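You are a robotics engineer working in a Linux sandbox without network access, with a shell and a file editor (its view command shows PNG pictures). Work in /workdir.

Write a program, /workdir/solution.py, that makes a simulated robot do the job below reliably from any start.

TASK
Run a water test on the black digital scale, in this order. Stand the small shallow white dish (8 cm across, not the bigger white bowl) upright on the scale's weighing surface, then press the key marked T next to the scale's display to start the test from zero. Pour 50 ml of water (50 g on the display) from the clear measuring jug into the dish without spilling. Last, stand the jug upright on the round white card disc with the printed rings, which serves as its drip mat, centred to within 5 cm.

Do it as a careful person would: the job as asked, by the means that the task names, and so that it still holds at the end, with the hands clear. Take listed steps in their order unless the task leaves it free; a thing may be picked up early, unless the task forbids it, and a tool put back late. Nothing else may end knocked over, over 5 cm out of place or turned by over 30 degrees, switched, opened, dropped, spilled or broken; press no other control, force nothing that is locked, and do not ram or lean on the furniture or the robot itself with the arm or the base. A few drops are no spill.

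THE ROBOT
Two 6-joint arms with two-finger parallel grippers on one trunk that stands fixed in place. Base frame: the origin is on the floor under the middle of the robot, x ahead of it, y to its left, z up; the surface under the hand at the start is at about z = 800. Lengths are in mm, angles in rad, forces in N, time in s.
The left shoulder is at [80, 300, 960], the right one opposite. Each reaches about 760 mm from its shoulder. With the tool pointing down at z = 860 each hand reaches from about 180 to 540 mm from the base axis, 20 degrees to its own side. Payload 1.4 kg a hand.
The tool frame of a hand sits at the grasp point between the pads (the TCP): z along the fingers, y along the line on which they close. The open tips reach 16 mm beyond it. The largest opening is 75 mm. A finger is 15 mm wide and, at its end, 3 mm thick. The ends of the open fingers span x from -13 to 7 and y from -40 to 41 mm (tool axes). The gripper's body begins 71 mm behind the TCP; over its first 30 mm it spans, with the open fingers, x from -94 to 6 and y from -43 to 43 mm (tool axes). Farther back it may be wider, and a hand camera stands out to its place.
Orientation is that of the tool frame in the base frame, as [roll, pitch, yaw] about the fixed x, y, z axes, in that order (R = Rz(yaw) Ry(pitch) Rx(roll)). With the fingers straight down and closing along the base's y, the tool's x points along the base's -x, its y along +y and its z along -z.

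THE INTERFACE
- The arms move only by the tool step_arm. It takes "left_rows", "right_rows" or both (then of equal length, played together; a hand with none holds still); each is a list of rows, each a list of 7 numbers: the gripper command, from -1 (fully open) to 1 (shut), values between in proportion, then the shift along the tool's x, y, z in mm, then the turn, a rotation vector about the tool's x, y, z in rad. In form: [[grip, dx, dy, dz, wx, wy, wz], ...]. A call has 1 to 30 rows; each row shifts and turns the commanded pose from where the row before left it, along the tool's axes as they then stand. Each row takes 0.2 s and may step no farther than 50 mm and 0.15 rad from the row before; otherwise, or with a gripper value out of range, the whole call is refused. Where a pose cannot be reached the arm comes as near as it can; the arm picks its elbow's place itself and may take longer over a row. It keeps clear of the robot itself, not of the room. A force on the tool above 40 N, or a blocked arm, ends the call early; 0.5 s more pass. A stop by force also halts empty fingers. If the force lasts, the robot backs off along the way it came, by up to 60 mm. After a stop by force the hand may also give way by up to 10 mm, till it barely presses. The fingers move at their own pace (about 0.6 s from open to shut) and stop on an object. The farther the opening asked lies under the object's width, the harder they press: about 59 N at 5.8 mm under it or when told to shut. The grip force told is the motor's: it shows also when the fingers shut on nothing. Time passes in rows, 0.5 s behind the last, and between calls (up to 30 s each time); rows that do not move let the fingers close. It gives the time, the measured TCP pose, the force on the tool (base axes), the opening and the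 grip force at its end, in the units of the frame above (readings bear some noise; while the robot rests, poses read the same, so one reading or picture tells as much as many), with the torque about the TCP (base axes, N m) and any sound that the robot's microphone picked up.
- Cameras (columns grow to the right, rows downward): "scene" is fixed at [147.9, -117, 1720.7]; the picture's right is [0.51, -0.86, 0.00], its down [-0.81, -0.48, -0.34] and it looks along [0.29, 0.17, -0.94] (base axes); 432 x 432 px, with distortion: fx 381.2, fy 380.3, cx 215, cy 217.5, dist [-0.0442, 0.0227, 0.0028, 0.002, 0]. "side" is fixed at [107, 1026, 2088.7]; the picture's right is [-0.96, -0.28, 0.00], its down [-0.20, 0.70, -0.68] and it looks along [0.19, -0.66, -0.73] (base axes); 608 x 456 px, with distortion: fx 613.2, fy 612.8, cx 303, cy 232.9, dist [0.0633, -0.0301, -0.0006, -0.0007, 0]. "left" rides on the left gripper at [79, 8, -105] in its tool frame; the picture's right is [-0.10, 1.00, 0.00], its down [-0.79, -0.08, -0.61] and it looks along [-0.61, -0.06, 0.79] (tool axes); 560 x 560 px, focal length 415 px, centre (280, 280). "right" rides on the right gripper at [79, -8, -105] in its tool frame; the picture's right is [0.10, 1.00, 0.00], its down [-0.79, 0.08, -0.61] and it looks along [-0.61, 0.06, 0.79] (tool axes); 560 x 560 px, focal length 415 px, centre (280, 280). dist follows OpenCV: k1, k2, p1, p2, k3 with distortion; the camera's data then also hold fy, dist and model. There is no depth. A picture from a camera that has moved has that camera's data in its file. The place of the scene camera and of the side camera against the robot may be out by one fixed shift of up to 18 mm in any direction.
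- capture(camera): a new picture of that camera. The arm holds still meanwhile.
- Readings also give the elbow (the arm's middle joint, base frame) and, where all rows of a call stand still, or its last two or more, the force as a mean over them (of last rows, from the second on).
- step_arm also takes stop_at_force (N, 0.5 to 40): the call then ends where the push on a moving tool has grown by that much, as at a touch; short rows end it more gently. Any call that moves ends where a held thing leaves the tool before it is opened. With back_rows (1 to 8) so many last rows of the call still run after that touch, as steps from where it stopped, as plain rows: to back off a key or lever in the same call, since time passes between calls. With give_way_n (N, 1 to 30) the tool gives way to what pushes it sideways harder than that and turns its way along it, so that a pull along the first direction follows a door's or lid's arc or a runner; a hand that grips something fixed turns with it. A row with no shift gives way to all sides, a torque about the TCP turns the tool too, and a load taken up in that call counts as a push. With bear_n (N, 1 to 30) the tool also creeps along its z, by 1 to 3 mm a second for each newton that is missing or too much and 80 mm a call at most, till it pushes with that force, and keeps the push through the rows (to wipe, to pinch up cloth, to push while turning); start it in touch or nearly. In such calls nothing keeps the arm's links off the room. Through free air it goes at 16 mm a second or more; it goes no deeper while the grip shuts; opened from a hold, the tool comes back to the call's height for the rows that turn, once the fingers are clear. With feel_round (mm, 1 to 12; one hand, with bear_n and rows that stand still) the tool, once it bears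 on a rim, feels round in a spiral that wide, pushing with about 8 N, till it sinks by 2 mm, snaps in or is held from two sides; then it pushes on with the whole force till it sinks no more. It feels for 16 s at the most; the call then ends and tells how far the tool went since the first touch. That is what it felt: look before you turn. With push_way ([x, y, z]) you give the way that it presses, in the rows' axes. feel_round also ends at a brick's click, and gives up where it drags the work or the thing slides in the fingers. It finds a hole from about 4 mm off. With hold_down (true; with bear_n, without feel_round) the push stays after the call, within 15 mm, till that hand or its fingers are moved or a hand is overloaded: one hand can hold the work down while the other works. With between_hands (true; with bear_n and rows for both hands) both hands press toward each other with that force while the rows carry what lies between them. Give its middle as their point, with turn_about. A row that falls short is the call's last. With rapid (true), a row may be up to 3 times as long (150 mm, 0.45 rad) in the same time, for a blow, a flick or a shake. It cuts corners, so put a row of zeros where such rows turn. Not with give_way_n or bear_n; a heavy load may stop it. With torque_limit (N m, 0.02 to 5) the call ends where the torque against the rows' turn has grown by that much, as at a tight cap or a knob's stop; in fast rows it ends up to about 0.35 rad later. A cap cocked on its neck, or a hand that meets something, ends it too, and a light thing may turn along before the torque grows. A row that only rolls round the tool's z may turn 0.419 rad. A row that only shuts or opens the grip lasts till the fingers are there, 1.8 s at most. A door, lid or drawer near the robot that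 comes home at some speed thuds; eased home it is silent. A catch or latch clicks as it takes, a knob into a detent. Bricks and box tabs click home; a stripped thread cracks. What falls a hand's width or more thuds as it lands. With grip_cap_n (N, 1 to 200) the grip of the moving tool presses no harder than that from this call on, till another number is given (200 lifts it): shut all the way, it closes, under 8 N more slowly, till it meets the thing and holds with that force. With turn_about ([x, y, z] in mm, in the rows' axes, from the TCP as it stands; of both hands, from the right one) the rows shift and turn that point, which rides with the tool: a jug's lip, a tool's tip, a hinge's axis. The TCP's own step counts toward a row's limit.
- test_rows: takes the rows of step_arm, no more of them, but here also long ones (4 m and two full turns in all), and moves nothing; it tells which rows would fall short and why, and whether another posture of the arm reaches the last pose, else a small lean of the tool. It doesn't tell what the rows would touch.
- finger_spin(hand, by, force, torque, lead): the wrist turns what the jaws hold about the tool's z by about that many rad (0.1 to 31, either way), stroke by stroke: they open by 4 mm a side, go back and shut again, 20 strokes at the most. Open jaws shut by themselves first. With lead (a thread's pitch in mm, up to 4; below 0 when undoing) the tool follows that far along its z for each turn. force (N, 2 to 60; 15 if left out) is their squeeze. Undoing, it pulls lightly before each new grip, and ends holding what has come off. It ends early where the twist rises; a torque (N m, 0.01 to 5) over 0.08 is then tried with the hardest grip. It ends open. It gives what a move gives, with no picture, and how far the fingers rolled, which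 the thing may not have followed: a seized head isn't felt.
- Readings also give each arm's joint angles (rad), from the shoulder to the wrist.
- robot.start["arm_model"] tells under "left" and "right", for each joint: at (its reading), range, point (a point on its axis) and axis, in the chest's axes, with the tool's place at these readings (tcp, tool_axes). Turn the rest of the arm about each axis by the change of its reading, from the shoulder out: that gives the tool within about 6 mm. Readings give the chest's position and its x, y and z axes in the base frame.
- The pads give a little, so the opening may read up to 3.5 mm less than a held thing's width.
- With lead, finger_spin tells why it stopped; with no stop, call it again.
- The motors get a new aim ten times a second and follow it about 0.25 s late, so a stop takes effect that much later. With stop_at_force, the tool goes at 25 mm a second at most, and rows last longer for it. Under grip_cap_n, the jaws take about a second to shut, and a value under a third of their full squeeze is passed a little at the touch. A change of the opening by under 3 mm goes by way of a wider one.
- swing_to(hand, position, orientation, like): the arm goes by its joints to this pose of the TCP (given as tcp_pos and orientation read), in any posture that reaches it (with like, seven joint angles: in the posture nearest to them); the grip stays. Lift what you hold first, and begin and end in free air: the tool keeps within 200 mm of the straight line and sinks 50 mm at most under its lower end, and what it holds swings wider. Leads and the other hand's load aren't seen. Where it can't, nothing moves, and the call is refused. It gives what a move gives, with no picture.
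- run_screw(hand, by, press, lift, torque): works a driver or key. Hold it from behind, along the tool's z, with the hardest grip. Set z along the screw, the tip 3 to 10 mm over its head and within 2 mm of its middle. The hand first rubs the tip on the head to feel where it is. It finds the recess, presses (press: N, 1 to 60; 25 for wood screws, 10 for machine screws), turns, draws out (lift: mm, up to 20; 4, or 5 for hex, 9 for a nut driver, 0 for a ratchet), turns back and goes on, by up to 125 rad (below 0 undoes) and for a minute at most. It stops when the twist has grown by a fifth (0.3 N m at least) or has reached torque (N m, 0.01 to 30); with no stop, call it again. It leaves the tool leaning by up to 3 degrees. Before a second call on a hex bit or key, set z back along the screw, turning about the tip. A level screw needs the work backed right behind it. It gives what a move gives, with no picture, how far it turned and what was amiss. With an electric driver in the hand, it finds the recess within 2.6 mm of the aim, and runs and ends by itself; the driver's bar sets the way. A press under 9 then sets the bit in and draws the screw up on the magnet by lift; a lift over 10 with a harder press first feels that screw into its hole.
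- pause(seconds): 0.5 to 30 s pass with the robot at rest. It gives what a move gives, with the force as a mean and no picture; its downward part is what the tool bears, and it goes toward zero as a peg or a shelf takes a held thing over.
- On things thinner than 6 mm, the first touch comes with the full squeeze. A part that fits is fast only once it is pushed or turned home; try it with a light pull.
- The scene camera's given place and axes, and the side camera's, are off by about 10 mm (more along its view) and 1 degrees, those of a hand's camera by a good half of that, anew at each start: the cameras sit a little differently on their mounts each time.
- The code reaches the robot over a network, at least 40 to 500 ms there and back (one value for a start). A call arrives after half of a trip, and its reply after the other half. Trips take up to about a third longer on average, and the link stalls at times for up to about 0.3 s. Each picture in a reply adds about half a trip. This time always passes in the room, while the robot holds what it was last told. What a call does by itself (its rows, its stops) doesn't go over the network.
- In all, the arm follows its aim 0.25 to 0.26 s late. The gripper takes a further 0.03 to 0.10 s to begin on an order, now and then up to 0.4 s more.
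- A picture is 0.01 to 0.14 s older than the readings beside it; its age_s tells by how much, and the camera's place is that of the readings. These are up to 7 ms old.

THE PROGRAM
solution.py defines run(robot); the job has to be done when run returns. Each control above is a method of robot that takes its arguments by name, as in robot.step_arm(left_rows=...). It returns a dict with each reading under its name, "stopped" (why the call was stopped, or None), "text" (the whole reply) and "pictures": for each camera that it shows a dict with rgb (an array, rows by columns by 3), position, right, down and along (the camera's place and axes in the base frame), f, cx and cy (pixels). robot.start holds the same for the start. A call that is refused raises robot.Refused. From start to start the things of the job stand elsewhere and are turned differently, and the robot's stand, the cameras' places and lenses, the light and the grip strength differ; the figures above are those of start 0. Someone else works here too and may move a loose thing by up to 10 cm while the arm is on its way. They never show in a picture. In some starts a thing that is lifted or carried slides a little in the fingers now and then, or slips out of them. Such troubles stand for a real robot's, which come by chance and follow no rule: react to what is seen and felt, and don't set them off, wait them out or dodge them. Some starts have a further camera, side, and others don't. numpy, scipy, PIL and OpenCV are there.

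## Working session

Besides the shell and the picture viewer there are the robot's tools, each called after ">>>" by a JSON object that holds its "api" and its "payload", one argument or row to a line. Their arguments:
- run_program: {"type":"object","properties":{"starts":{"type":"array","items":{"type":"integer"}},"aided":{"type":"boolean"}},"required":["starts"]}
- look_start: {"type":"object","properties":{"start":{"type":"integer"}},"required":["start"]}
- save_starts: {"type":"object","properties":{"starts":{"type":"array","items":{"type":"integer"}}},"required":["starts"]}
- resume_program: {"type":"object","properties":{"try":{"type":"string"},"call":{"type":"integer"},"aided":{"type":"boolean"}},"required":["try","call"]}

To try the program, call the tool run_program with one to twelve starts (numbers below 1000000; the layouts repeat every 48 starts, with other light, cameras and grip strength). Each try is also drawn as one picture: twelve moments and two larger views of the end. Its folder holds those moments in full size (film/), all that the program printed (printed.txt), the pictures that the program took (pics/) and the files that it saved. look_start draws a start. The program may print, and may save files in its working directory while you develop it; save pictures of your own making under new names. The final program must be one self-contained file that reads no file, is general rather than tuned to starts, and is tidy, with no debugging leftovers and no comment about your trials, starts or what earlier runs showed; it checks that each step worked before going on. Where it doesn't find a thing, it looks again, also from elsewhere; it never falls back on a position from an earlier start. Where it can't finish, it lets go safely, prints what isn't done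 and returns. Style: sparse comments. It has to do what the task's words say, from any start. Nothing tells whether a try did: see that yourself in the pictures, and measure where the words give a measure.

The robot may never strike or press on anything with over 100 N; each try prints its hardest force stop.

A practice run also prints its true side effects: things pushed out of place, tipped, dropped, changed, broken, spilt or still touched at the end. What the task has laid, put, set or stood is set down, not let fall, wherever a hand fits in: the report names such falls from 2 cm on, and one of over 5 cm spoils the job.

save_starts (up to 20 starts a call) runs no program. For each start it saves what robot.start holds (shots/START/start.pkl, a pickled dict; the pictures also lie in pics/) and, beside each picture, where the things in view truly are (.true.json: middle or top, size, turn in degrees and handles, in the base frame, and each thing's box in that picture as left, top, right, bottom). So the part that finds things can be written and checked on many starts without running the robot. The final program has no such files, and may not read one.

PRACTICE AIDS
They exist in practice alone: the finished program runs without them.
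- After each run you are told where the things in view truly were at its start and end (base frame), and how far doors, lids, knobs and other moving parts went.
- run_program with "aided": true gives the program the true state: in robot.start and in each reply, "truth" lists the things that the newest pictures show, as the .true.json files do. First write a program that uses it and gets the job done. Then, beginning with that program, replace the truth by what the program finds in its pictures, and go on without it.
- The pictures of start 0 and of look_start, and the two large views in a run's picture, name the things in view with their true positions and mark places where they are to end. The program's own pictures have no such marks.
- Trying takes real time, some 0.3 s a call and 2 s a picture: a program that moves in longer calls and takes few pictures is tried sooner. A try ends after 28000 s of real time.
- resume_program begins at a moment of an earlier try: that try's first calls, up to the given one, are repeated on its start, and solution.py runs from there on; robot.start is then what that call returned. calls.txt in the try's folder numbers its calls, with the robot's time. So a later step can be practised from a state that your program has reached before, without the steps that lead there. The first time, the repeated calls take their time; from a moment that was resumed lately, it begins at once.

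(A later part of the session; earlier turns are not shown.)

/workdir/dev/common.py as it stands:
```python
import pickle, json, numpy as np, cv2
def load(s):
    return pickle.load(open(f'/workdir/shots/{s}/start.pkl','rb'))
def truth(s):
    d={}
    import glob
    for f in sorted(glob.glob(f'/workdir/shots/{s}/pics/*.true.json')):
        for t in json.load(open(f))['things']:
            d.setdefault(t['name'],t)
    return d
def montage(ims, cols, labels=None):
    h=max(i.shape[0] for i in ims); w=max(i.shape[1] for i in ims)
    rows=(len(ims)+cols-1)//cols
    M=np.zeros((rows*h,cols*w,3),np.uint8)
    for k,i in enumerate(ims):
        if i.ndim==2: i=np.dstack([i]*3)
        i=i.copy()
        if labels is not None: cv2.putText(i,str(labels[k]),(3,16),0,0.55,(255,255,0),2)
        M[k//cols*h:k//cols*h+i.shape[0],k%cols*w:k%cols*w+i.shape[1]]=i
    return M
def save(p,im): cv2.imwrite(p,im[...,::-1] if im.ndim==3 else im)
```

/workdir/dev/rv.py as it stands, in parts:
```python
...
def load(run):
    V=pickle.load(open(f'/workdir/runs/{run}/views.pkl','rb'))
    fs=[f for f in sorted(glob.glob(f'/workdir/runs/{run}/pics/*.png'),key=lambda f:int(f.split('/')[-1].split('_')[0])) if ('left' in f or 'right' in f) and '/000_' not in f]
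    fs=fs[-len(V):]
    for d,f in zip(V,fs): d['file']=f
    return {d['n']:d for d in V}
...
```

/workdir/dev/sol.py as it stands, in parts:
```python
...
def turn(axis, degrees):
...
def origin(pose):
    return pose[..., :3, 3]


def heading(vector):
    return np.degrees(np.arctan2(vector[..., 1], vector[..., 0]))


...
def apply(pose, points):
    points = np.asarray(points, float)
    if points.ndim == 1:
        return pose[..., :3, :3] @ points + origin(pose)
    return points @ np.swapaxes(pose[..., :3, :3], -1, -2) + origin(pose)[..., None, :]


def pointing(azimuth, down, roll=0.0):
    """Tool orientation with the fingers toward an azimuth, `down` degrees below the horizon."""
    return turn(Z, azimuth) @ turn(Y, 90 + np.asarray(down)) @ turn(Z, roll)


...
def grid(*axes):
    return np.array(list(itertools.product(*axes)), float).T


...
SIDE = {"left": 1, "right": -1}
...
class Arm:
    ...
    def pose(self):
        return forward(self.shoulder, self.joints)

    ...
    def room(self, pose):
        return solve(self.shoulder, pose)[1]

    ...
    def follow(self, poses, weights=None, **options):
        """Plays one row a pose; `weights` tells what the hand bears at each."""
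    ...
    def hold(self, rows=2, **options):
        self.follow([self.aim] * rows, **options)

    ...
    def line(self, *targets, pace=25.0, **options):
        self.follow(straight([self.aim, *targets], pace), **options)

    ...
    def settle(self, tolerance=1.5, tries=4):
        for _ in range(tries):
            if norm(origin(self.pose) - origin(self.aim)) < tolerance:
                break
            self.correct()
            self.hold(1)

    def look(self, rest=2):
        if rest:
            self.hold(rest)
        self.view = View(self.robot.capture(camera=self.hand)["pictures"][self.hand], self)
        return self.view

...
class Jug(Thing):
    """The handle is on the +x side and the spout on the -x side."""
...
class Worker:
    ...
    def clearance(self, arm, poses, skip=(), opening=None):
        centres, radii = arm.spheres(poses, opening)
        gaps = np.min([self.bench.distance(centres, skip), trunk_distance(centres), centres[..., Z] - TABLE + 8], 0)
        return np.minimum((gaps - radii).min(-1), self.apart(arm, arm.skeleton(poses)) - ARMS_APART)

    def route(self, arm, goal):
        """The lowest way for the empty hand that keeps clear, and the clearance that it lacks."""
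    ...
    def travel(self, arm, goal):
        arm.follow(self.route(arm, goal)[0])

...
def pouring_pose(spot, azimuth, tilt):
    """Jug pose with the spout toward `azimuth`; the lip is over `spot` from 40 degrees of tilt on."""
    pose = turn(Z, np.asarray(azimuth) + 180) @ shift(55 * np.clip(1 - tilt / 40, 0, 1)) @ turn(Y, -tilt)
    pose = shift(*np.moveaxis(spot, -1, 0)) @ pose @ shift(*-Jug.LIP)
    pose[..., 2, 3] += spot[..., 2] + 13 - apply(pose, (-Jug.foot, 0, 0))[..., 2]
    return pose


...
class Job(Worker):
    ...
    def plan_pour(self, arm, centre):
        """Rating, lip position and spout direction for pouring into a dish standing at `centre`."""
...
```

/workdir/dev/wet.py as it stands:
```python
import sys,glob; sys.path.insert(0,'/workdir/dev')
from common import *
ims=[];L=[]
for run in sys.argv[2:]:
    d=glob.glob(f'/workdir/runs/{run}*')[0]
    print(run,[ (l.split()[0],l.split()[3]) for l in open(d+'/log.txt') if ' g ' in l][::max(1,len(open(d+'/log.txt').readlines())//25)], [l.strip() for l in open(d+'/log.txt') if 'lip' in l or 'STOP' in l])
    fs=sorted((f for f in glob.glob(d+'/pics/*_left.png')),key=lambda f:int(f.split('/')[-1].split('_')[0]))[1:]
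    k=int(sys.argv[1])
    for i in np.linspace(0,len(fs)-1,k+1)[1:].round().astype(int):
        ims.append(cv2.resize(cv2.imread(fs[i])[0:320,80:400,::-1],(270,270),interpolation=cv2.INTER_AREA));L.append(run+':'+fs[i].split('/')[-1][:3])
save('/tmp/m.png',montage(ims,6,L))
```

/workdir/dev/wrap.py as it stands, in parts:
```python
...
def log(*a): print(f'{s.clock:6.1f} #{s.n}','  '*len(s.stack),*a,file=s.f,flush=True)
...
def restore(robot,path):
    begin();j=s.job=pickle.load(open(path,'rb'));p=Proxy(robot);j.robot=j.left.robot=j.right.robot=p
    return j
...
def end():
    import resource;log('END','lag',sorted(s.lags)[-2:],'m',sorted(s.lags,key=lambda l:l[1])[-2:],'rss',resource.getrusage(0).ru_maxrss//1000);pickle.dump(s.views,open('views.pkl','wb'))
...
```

>>> {"api": "resume_program", "payload": {
  "try": "051_start509",
  "call": 167,
  "aided": true
}}

```text
start 509: the program ran to its end; ended at 350 s after 15 calls; force stops 0; side effects: jug is still touched; something was spilt; picture: runs/064_start509/film.png
truly, at the start (base frame, mm): dip dish middle [433.0, 126.0, 815.0], turned 14.0 degrees; kitchen scale pan top [658.0, 40.0, 818.0], turned -90.0 degrees; kitchen scale tare button middle [554.0, -15.0, 819.0], slid to -0.0 (shut 0.0, open 2.0); measuring jug middle [391.0, -309.0, 872.0], turned -112.0 degrees; braiding disc middle [664.0, -215.0, 801.0], turned 123.0 degrees; spray bottle middle [405.0, 525.0, 935.0], turned -180.0 degrees; gift box lid middle [645.0, 255.0, 824.0], turned -86.0 degrees; gift box middle [645.0, 255.0, 815.0], turned -86.0 degrees; sponge middle [515.0, 525.0, 816.0]; spray bottle trigger middle [442.0, 525.0, 1025.0], turned to -0.0 degrees (shut 0.0, open 20.0); silver bangle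 middle [645.0, 430.0, 804.0], turned -90.0 degrees; steel bench block middle [645.0, -570.0, 810.0], turned -85.0 degrees; bead bowl middle [795.0, -410.0, 826.0], turned -90.0 degrees; resin pendant middle [713.0, 373.0, 803.0], turned -30.0 degrees; eye pin bag middle [818.0, -208.0, 801.0], turned -90.0 degrees; crimp bead packet middle [795.0, -146.0, 802.0], turned -90.0 degrees
truly, at the end (base frame, mm): dip dish middle [651.0, 42.0, 833.0], turned 17.0 degrees; kitchen scale pan top [658.0, 40.0, 818.0], turned -90.0 degrees; kitchen scale tare button middle [554.0, -15.0, 819.0], slid to -0.0 (shut 0.0, open 2.0); measuring jug middle [561.0, -122.0, 926.0], turned -111.0 degrees; braiding disc middle [664.0, -215.0, 801.0], turned 123.0 degrees; kitchen scale middle [640.0, 40.0, 809.0], turned -90.0 degrees; gift box lid middle [645.0, 255.0, 824.0], turned -86.0 degrees; crimp bead packet middle [795.0, -146.0, 802.0], turned -90.0 degrees; gift box middle [645.0, 255.0, 815.0], turned -86.0 degrees; eye pin bag middle [818.0, -208.0, 801.0], turned -90.0 degrees; crimp tube packet middle [803.0, -68.0, 804.0], turned -90.0 degrees; drop earring middle [820.0, -120.0, 806.0], turned -90.0 degrees; spray bottle trigger middle [442.0, 525.0, 1025.0], turned to -0.0 degrees (shut 0.0, open 20.0); toggle bar middle [831.0, -151.0, 802.0], turned -90.0 degrees; dark bracelet last link middle [845.0, -167.0, 802.0], turned to -0.0 degrees (shut 0.0, open 100.0); cord hank middle [857.0, -199.0, 807.0], turned -90.0 degrees
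truly, parts that move: kitchen scale tare button slides from 0 (shut) to 2 (open) mm: -0 at the start, -0 to -0 on the way, -0 at the end; spray bottle trigger turns from 0 (shut) to 20 (open) degrees: -0 at the start, -0 to -0 on the way, -0 at the end; dark bracelet last link turns from 0 (shut) to 100 (open) degrees: -0 at the start, -0 to -0 on the way, -0 at the end
```

```bash
cd /workdir; python3 dev/wet.py 6 064
```

```text
064 [('327.8', '0'), ('332.4', '0'), ('337.1', '0'), ('341.7', '0'), ('346.4', '0'), ('348.9', '0')] []
```

View /tmp/m.png

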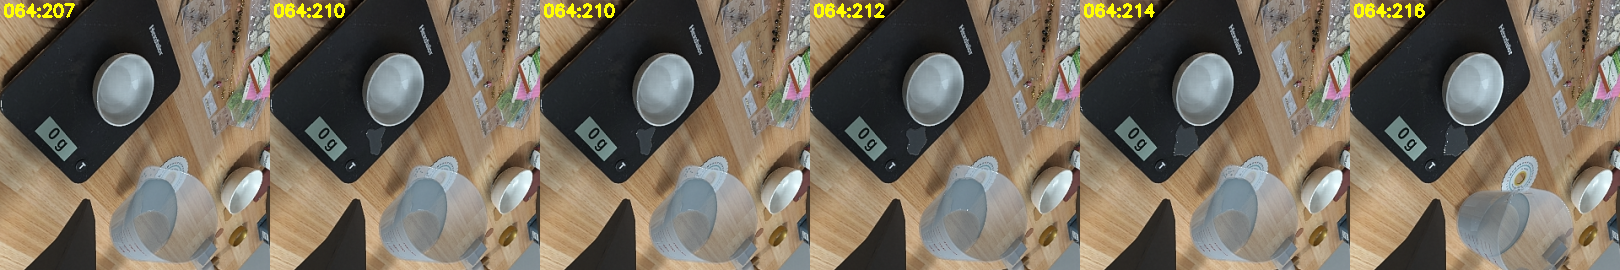

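```bash
cd /workdir; python3 - <<'E'
import sys,glob; sys.path.insert(0,'/workdir/dev')
from common import *
ims=[];L=[]
for run,n,box in (('064_start509','210',(130,60,370,300)),('064_start509','212',(130,60,370,300)),('064_start509','216',(130,60,370,300)),('063_start509','221',(130,30,370,270)),('055_start656','193',(130,20,370,260)),('062_start4121','257',(110,20,350,260))):
    x0,y0,x1,y1=box
    im=cv2.imread(f'runs/{run}/pics/{n}_left.png')[y0:y1,x0:x1,::-1]
    im=np.uint8(255*(im/255.)**0.7)
    ims.append(cv2.resize(im,(540,540),interpolation=cv2.INTER_CUBIC));L.append(run+':'+n)
save('/tmp/m.png',montage(ims,3,L))
E
cat runs/064_start509/printed.txt; ls runs/064_start509/film; grep -rn "spil" runs/*/printed.txt runs/*/log.txt | head
```

```text
00_319s.png
01_319s.png
02_319s.png
03_337s.png
04_337s.png
05_337s.png
06_337s.png
07_337s.png
08_337s.png
09_350s.png
10_350s.png
11_350s.png
```

View /tmp/m.png

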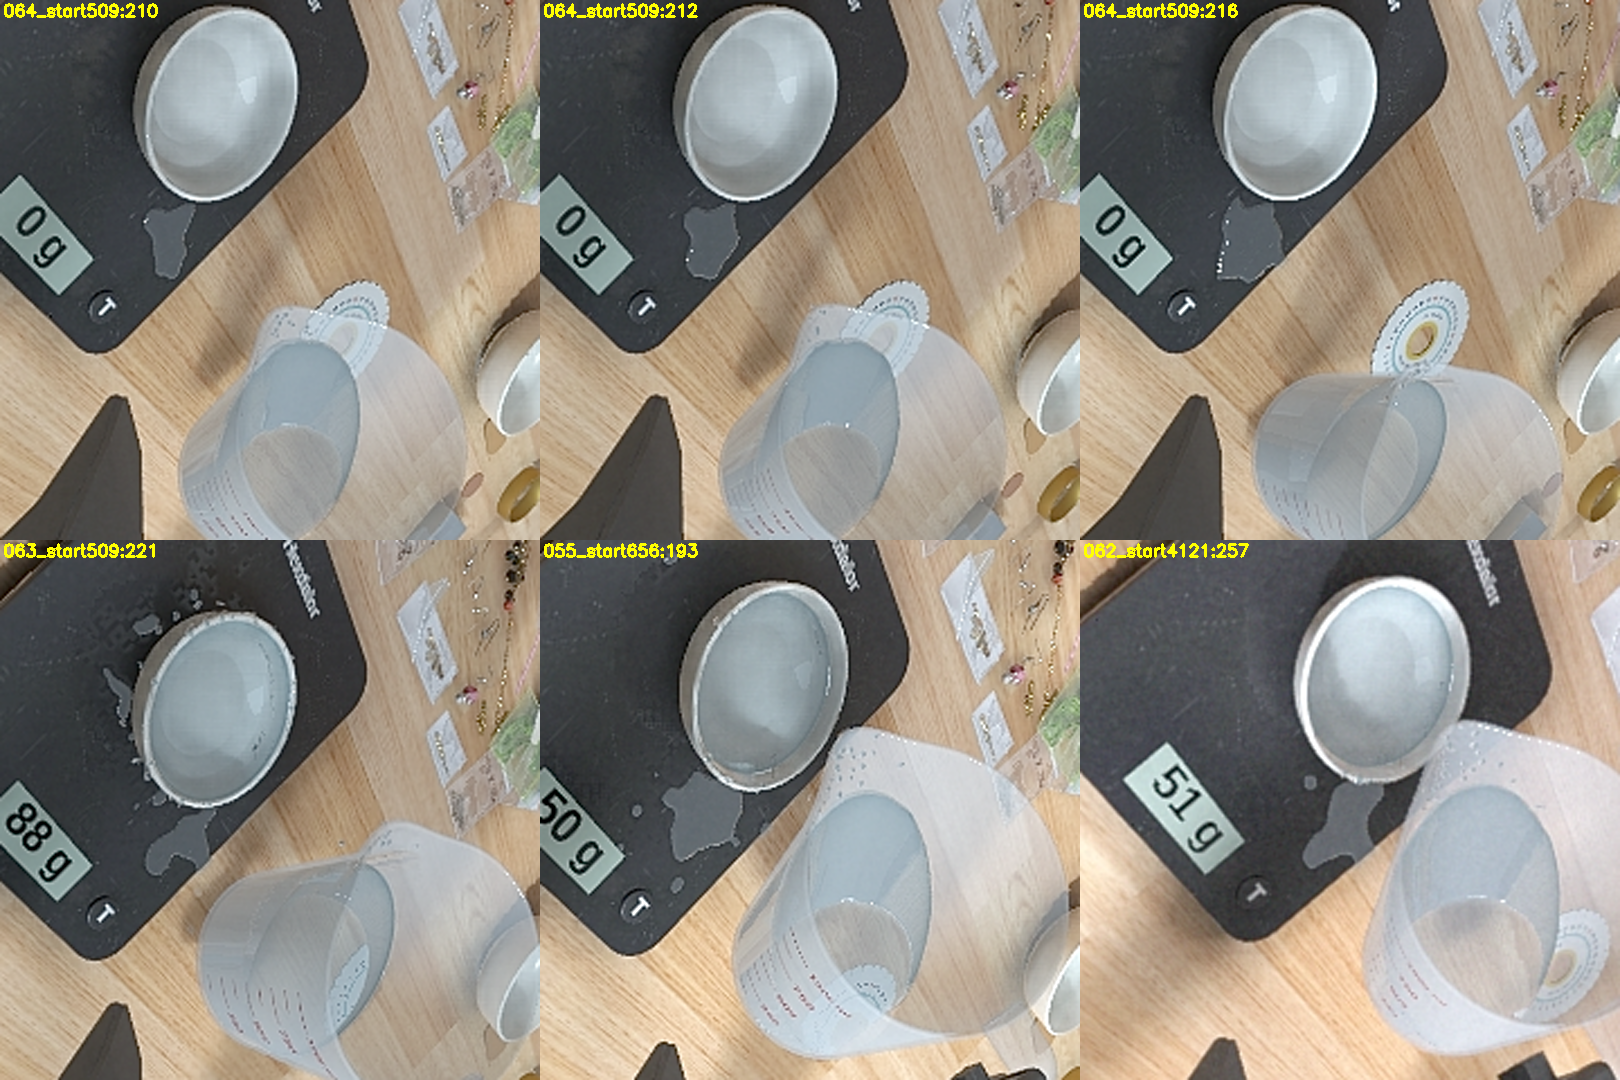

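```bash
cd /workdir; cat >> dev/expw.py <<'E'
def sideview(j,spot,az,dist=190,up=40):
    w=j.watcher;target=spot+[0,0,55]-apply(turn(Z,az),(25,0,0))
    want=target+apply(turn(Z,az+90*SIDE[w.hand]),(dist,0,up))
    a,down,roll,row=grid(range(-60,61,5),range(20,90,5),range(-30,31,10),(.2,.3))
    poses=pointing(heading(target-want)+a,down,roll)
    rays=np.column_stack([0*row,-row,1+0*row])*dist
    poses[:,:3,3]=target-apply(poses@w.mount,rays[:,None])[:,0]
    ok=(w.room(poses)>2)&(j.clearance(w,poses)>0)
    d=norm(origin(poses@w.mount)-want,axis=1)+1e4*~ok
    return poses[np.argmin(d)],d.min()
def film(snap,dz=0,beyond=9,t0=52.6,steps=6,per=14,dt=.45):
    def run(robot):
        j=W.restore(robot,snap);arm=j.pourer;j.poor_eyes=[]
        _,spot,az=j.plan_pour(arm,origin(j.dish.pose))
        spot=origin(j.dish.pose)+apply(turn(Z,az),(beyond,0,dz))
        def tip(*t): arm.follow([pouring_pose(spot,az,x)@arm.grip for x in t])
        p,d=sideview(j,origin(j.dish.pose),az);W.log('side',d);j.travel(j.watcher,p)
        arm.line(pouring_pose(spot+[0,0,-dz],az,42)@arm.grip,pouring_pose(spot,az,49)@arm.grip,pace=4);arm.settle(1,3)
        W.log('lip',apply(arm.pose@inv(arm.grip),Jug.LIP),'dish',origin(j.dish.pose),az)
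        tip(*np.linspace(49,t0,10));t=t0
        for k in range(steps):
            for _ in range(per): j.watcher.look(0);time.sleep(.15)
            t+=dt;tip(t)
        tip(t-3,t-6);arm.hold(5);j.watcher.look(0)
        W.end()
    return run
E
cd dev; python3 - <<'E'
import pickle,sol,expw,numpy as np
from sol import *
j=pickle.load(open('/workdir/runs/061_start902/snap163.pkl','rb'))
_,spot,az=j.plan_pour(j.pourer,origin(j.dish.pose))
p,d=expw.sideview(j,origin(j.dish.pose),az);print(d,origin(p),origin(p@j.left.mount),origin(j.dish.pose),j.route(j.left,p)[1])
E
cd ..; cat > solution.py <<'E'
import sys; sys.path.insert(0,'/workdir/dev')
import expw
run=expw.film('/workdir/runs/061_start902/snap163.pkl',steps=5)
E
```

```text
10002.151569368089 [587.9  74.7 900.6] [458.  125.9 912.9] [644.8  85.9 818. ] 0
```

```bash
cd /workdir/dev; python3 - <<'E'
import pickle,sol,expw,numpy as np
from sol import *
np.set_printoptions(precision=0,suppress=True)
j=pickle.load(open('/workdir/runs/061_start902/snap163.pkl','rb'))
_,spot,az=j.plan_pour(j.pourer,origin(j.dish.pose))
for dist in (220,260,300,340):
  for up in (40,80):
    p,d=expw.sideview(j,origin(j.dish.pose),az,dist,up);print(dist,up,round(d),origin(p),origin(p@j.left.mount),j.route(j.left,p)[1],j.clearance(j.left,p[None]),j.left.room(p))
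E
```

```text
220 40 109 [582. 139. 899.] [474. 225. 873.] 3.229468003136236 [2.] 41.767396811459015
220 80 129 [582. 139. 899.] [474. 225. 873.] 3.229468003136236 [2.] 41.767396811459015
260 40 25 [526. 120. 898.] [393. 165. 896.] 9.716655516941504 [6.] 59.570235895389246
260 80 41 [536. 125. 919.] [409. 181. 941.] 1.9194538056801056 [1.] 65.38142760036615
300 40 18 [479. 136. 915.] [344. 169. 901.] 22.578299122413128 [11.] 42.11205601181695
300 80 31 [494. 144. 944.] [362. 189. 954.] 2.501492665012127 [1.] 60.59721523810582
340 40 13 [444. 135. 905.] [308. 169. 903.] 39.45312742750049 [16.] 37.86207161590826
340 80 22 [444. 148. 937.] [308. 181. 935.] 22.1303308124431 [12.] 40.96722445764135
```

```bash
cd /workdir; sed -i 's/def sideview(j,spot,az,dist=190,up=40)/def sideview(j,spot,az,dist=260,up=80)/' dev/expw.py
```

```text
(no output)
```

>>> {"api": "resume_program", "payload": {
  "try": "061_start902",
  "call": 163,
  "aided": true
}}

```text
start 902: the program ran to its end; ended at 301 s after 82 calls; force stops 0; side effects: jug tipped; jug is still touched; picture: runs/065_start902/film.png
truly, at the start (base frame, mm): dip dish middle [527.0, 301.0, 815.0], turned 173.0 degrees; kitchen scale pan top [658.0, 90.0, 818.0], turned -90.0 degrees; kitchen scale tare button middle [554.0, 35.0, 819.0], slid to -0.0 (shut 0.0, open 2.0); measuring jug middle [521.0, -178.0, 872.0], turned 56.0 degrees; braiding disc middle [723.0, -172.0, 801.0], turned 89.0 degrees; spray bottle middle [405.0, 575.0, 935.0], turned -180.0 degrees; spray bottle trigger middle [442.0, 575.0, 1025.0], turned to -0.0 degrees (shut 0.0, open 20.0); sponge middle [515.0, 575.0, 816.0]; steel bench block middle [645.0, -520.0, 810.0], turned -85.0 degrees;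 silver bangle middle [645.0, 480.0, 804.0], turned -90.0 degrees; gift box lid middle [645.0, 305.0, 824.0], turned -86.0 degrees
truly, at the end (base frame, mm): dip dish middle [646.0, 87.0, 833.0], turned 131.0 degrees; kitchen scale pan top [658.0, 90.0, 818.0], turned -90.0 degrees; kitchen scale tare button middle [554.0, 35.0, 819.0], slid to -0.0 (shut 0.0, open 2.0); measuring jug middle [611.0, -11.0, 918.0], turned -107.0 degrees; braiding disc middle [723.0, -172.0, 801.0], turned 89.0 degrees; kitchen scale middle [640.0, 90.0, 809.0], turned -90.0 degrees; gift box lid middle [645.0, 305.0, 824.0], turned -86.0 degrees; gift box middle [645.0, 305.0, 815.0], turned -86.0 degrees; crimp bead packet middle [795.0, -96.0, 802.0], turned -90.0 degrees; crimp tube packet middle [803.0, -18.0, 804.0], turned -90.0 degrees; drop earring middle [820.0, -70.0, 806.0], turned -90.0 degrees; toggle bar middle [831.0, -101.0, 802.0], turned -90.0 degrees; eye pin bag middle [818.0, -158.0, 801.0], turned -90.0 degrees; tweezers middle [812.0, 107.0, 803.0], turned -90.0 degrees; tweezer leg middle [823.0, 109.0, 803.0], turned to -0.0 degrees (shut 0.0, open 8.0); copper wire reel middle [740.0, 335.0, 810.0], turned -90.0 degrees
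truly, parts that move: kitchen scale tare button slides from 0 (shut) to 2 (open) mm: -0 at the start, -0 to 1.1 on the way, -0 at the end; spray bottle trigger turns from 0 (shut) to 20 (open) degrees: -0 at the start, -0 to -0 on the way, -0 at the end; tweezer leg turns from 0 (shut) to 8 (open) degrees: -0 at the start, -0 to -0 on the way, -0 at the end; head pin bag zip turns from 0 (shut) to 80 (open) degrees: -0 at the start, -0 to -0 on the way, -0 at the end; amber bracelet first link turns from 0 (shut) to 100 (open) degrees: -0 at the start, -0 to -0 on the way, -0 at the end; amber bracelet second link turns from 0 (shut) to 100 (open) degrees: -0 at the start, -0 to -0 on the way, -0 at the end; eye pin bag zip turns from 0 (shut) to 80 (open) degrees: -0 at the start, -0 to -0 on the way, -0 at the end; dark bracelet last link turns from 0 (shut) to 100 (open) degrees: -0 at the start, -0 to -0 on the way, -0 at the end
```

```bash
cd /workdir; cat runs/065*/log.txt | head; python3 - <<'E'
import sys,glob; sys.path.insert(0,'/workdir/dev')
from common import *
d=glob.glob('runs/065*')[0]
fs=sorted((f for f in glob.glob(d+'/pics/*_left.png')),key=lambda f:int(f.split('/')[-1].split('_')[0]))
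print(len(fs))
save('/tmp/m.png',montage([cv2.imread(f)[...,::-1] for f in (fs[20],fs[-1])],2))
E
```

```text
 268.8 #0  side 41.13008580359362
 275.3 #3  settled off [ 0.3 -0.3 -0.5] [0.  0.2 0.1] gap 9.6 lag 38 held err [-0.6 -0.4 -0.7] tilt 49/49 yaw -2 [815.0, 1042.0]
 275.3 #3  lip [647.4  94.2 909.3] dish [644.8  85.9 818. ] 71.0409533580752
 301.1 #82  END lag [(52, -22, 80), (52, -22, 81)] m [(52, -22, 81), (38, -19, 3)] rss 165
72
```

View /tmp/m.png

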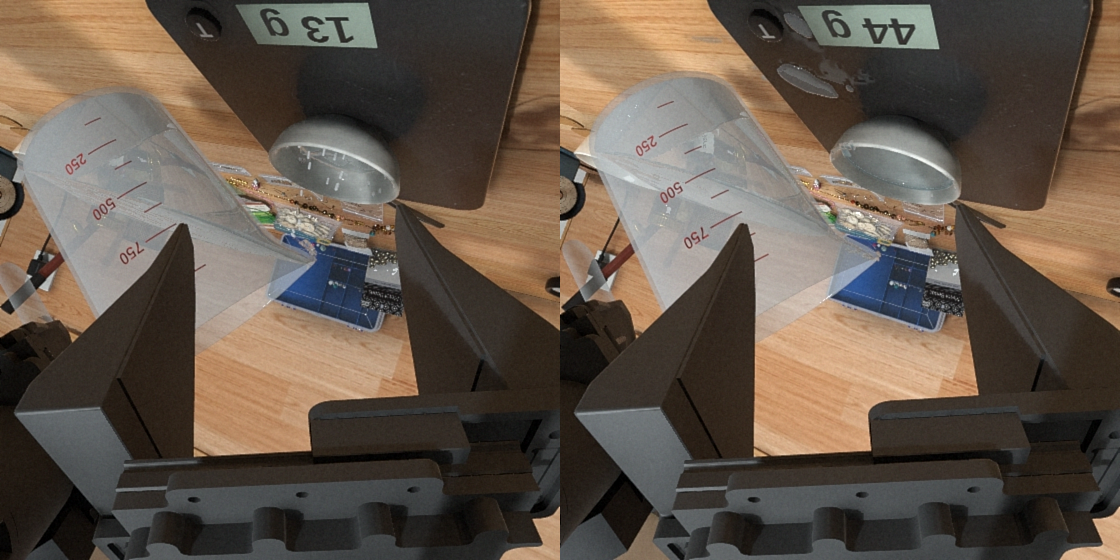

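```bash
cd /workdir; cat > dev/stream.py <<'E'
import sys,glob; sys.path.insert(0,'/workdir/dev')
from common import *
d=glob.glob(f'/workdir/runs/{sys.argv[1]}*')[0]
fs=sorted((f for f in glob.glob(d+'/pics/*_left.png')),key=lambda f:int(f.split('/')[-1].split('_')[0]))[1:]
I=np.array([cv2.imread(f)[0:290,190:420,::-1][::-1,::-1] for f in fs]).astype(np.float32)
ims=[]
a,b=int(sys.argv[2]),int(sys.argv[3])
for k in range(a,min(b,len(I))):
    g=k//14*14
    bg=np.median(I[g:g+14] if len(I[g:g+14])>4 else I[-14:],0)
    D=np.abs(cv2.GaussianBlur(I[k]-bg,(0,0),.7)).max(-1)
    im=I[k]*.55; im[...,0]+=np.clip((D-7)*12,0,255); im[...,1]+=np.clip((D-7)*12,0,255)
    ims.append(cv2.resize(np.uint8(im.clip(0,255)),None,fx=.9,fy=.9))
save('/tmp/m.png',montage(ims,9,list(range(a,b))))
E
python3 dev/stream.py 065 0 36; cp /tmp/m.png /tmp/m2.png;python3 dev/stream.py 065 36 72
```

```text
(no output)
```

View /tmp/m2.png

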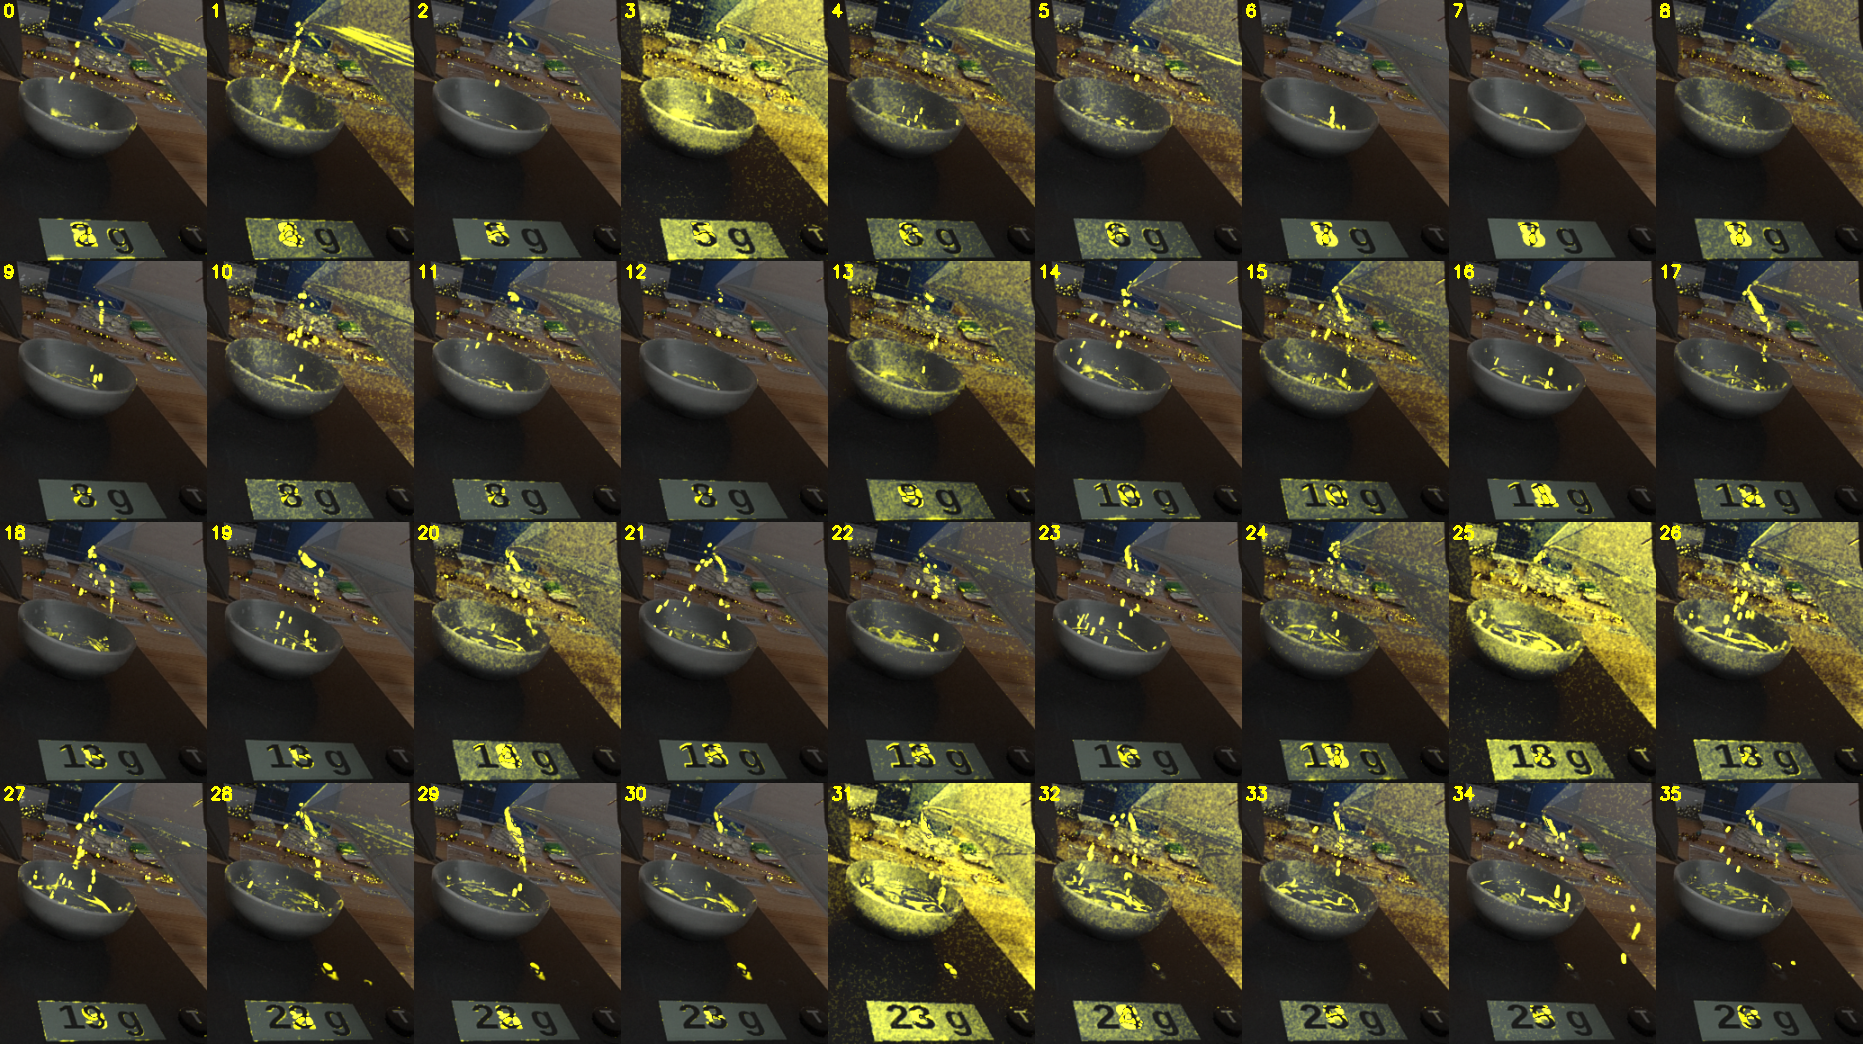

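View /tmp/m.png

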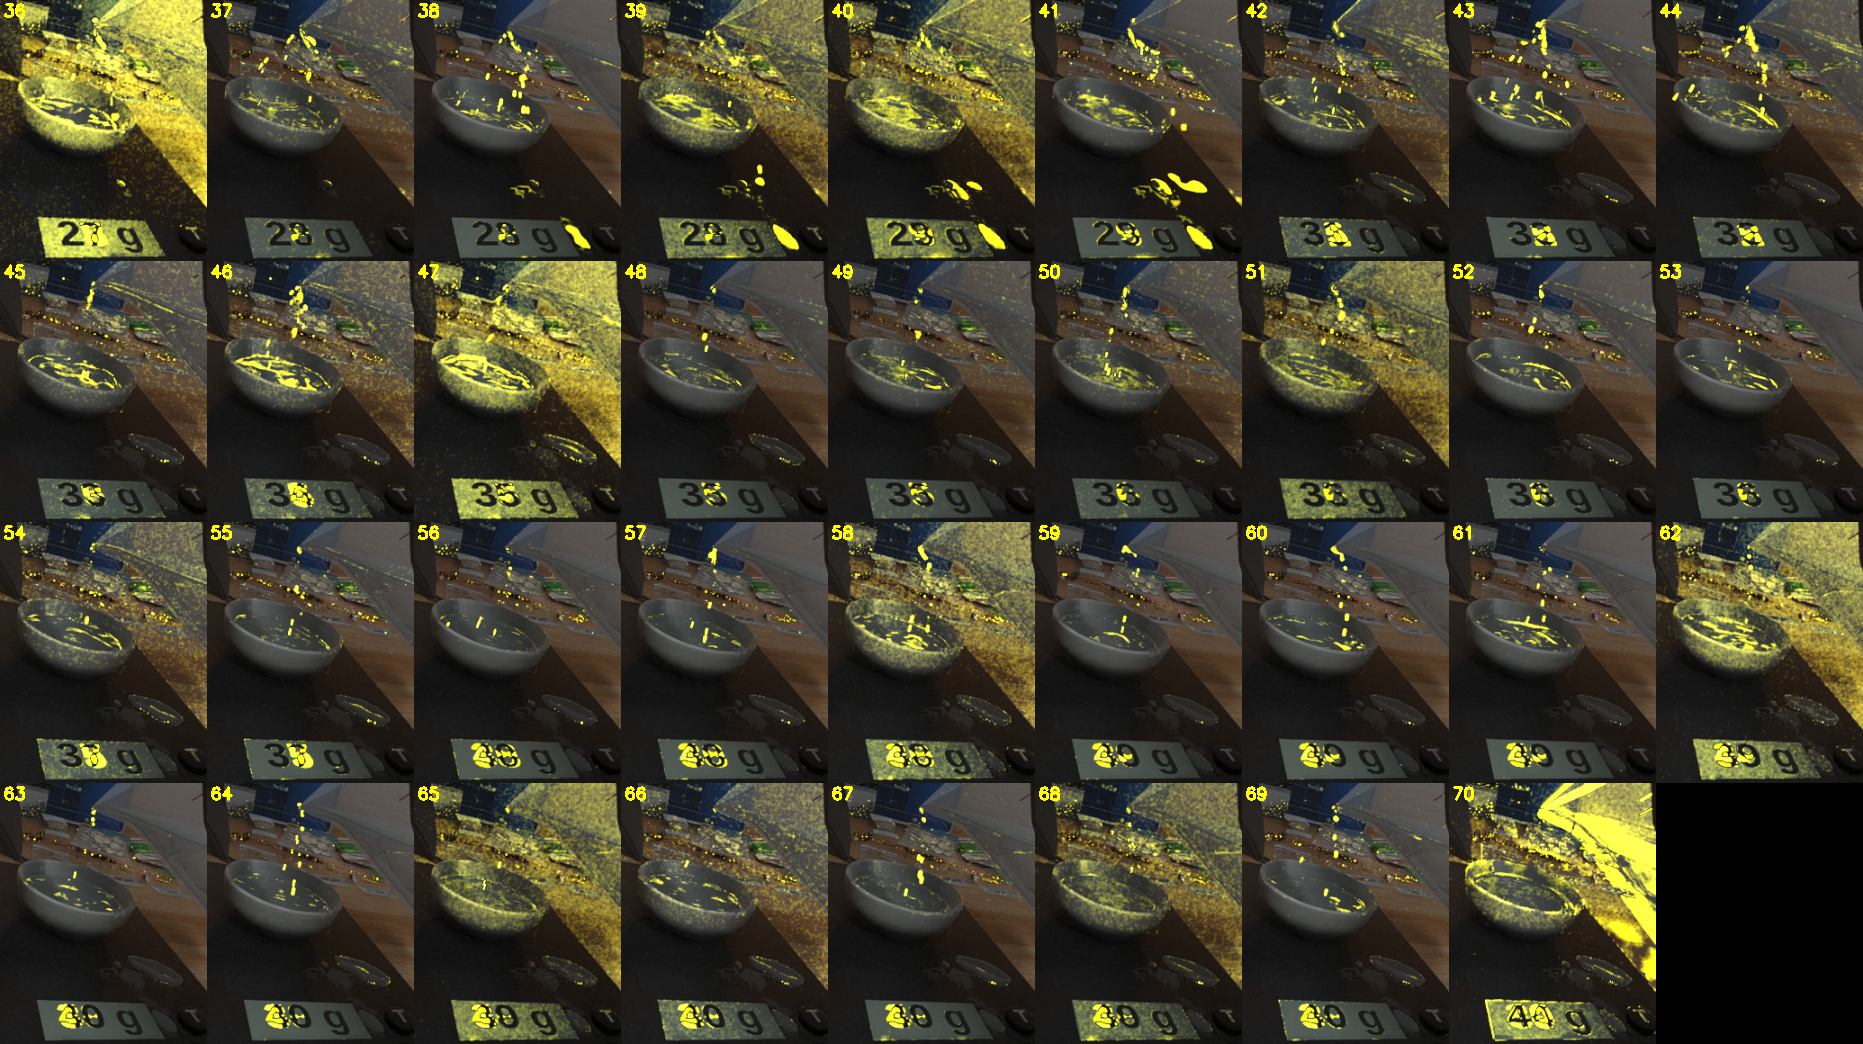

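```bash
cd /workdir; cat > solution.py <<'E'
import sys; sys.path.insert(0,'/workdir/dev')
import expw
run=expw.film('/workdir/runs/061_start902/snap163.pkl',dz=-18,steps=6,dt=.6,per=12)
E
```

```text
(no output)
```

>>> {"api": "resume_program", "payload": {
  "try": "061_start902",
  "call": 163,
  "aided": true
}}

```text
start 902: the program ran to its end; ended at 303 s after 85 calls; force stops 0; side effects: jug tipped; jug is still touched; picture: runs/066_start902/film.png
truly, at the start (base frame, mm): dip dish middle [527.0, 301.0, 815.0], turned 173.0 degrees; kitchen scale pan top [658.0, 90.0, 818.0], turned -90.0 degrees; kitchen scale tare button middle [554.0, 35.0, 819.0], slid to -0.0 (shut 0.0, open 2.0); measuring jug middle [521.0, -178.0, 872.0], turned 56.0 degrees; braiding disc middle [723.0, -172.0, 801.0], turned 89.0 degrees; spray bottle middle [405.0, 575.0, 935.0], turned -180.0 degrees; spray bottle trigger middle [442.0, 575.0, 1025.0], turned to -0.0 degrees (shut 0.0, open 20.0); sponge middle [515.0, 575.0, 816.0]; steel bench block middle [645.0, -520.0, 810.0], turned -85.0 degrees; silver bangle middle [645.0, 480.0, 804.0], turned -90.0 degrees; gift box lid middle [645.0, 305.0, 824.0], turned -86.0 degrees
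truly, at the end (base frame, mm): dip dish middle [646.0, 87.0, 833.0], turned 131.0 degrees; kitchen scale tare button middle [554.0, 35.0, 819.0], slid to -0.0 (shut 0.0, open 2.0); measuring jug middle [613.0, -9.0, 903.0], turned -107.0 degrees; braiding disc middle [723.0, -172.0, 801.0], turned 89.0 degrees; kitchen scale middle [640.0, 90.0, 809.0], turned -90.0 degrees; gift box lid middle [645.0, 305.0, 824.0], turned -86.0 degrees; gift box middle [645.0, 305.0, 815.0], turned -86.0 degrees; crimp bead packet middle [795.0, -96.0, 802.0], turned -90.0 degrees; crimp tube packet middle [803.0, -18.0, 804.0], turned -90.0 degrees; drop earring middle [820.0, -70.0, 806.0], turned -90.0 degrees; toggle bar middle [831.0, -101.0, 802.0], turned -90.0 degrees; eye pin bag middle [818.0, -158.0, 801.0], turned -90.0 degrees; head pin bag middle [831.0, 55.0, 803.0], turned -90.0 degrees; crystal bead earring middle [848.0, -51.0, 802.0], turned -90.0 degrees; tweezers middle [812.0, 107.0, 803.0], turned -90.0 degrees; dark bracelet last link middle [845.0, -117.0, 802.0], turned to -0.0 degrees (shut 0.0, open 100.0)
truly, parts that move: kitchen scale tare button slides from 0 (shut) to 2 (open) mm: -0 at the start, -0 to -0 on the way, -0 at the end; spray bottle trigger turns from 0 (shut) to 20 (open) degrees: -0 at the start, -0 to -0 on the way, -0 at the end; dark bracelet last link turns from 0 (shut) to 100 (open) degrees: -0 at the start, -0 to -0 on the way, -0 at the end; eye pin bag zip turns from 0 (shut) to 80 (open) degrees: -0 at the start, -0 to -0 on the way, -0 at the end; tweezer leg turns from 0 (shut) to 8 (open) degrees: -0 at the start, -0 to -0 on the way, -0 at the end
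```

```bash
cd /workdir; cat runs/066*/log.txt | head; sed -i 's#g=k//14\*14#g=k//PER*PER#; s#I\[g:g+14\]#I[g:g+PER]#g; s#^ims=\[\]#ims=[];PER=int(sys.argv[4]);ST=int(sys.argv[5])#; s#range(a,min(b,len(I)))#range(a,min(b,len(I)),ST)#; s#list(range(a,b))#list(range(a,b,ST))#' dev/stream.py; python3 dev/stream.py 066 2 73 12 2
```

```text
 268.8 #0  side 41.13008580359362
 275.5 #3  settled off [-0.   0.   0.6] [-0.   0.2  0.1] gap 9.6 lag 40 held err [-0.9 -0.  -0.7] tilt 49/50 yaw -2 [797.0, 1025.0]
 275.5 #3  lip [647.1  94.6 892.3] dish [644.8  85.9 818. ] 71.0409533580752
 302.7 #85  END lag [(49, -37, 84), (49, -34, 83)] m [(40, -31, 3), (36, -24, 30)] rss 165
```

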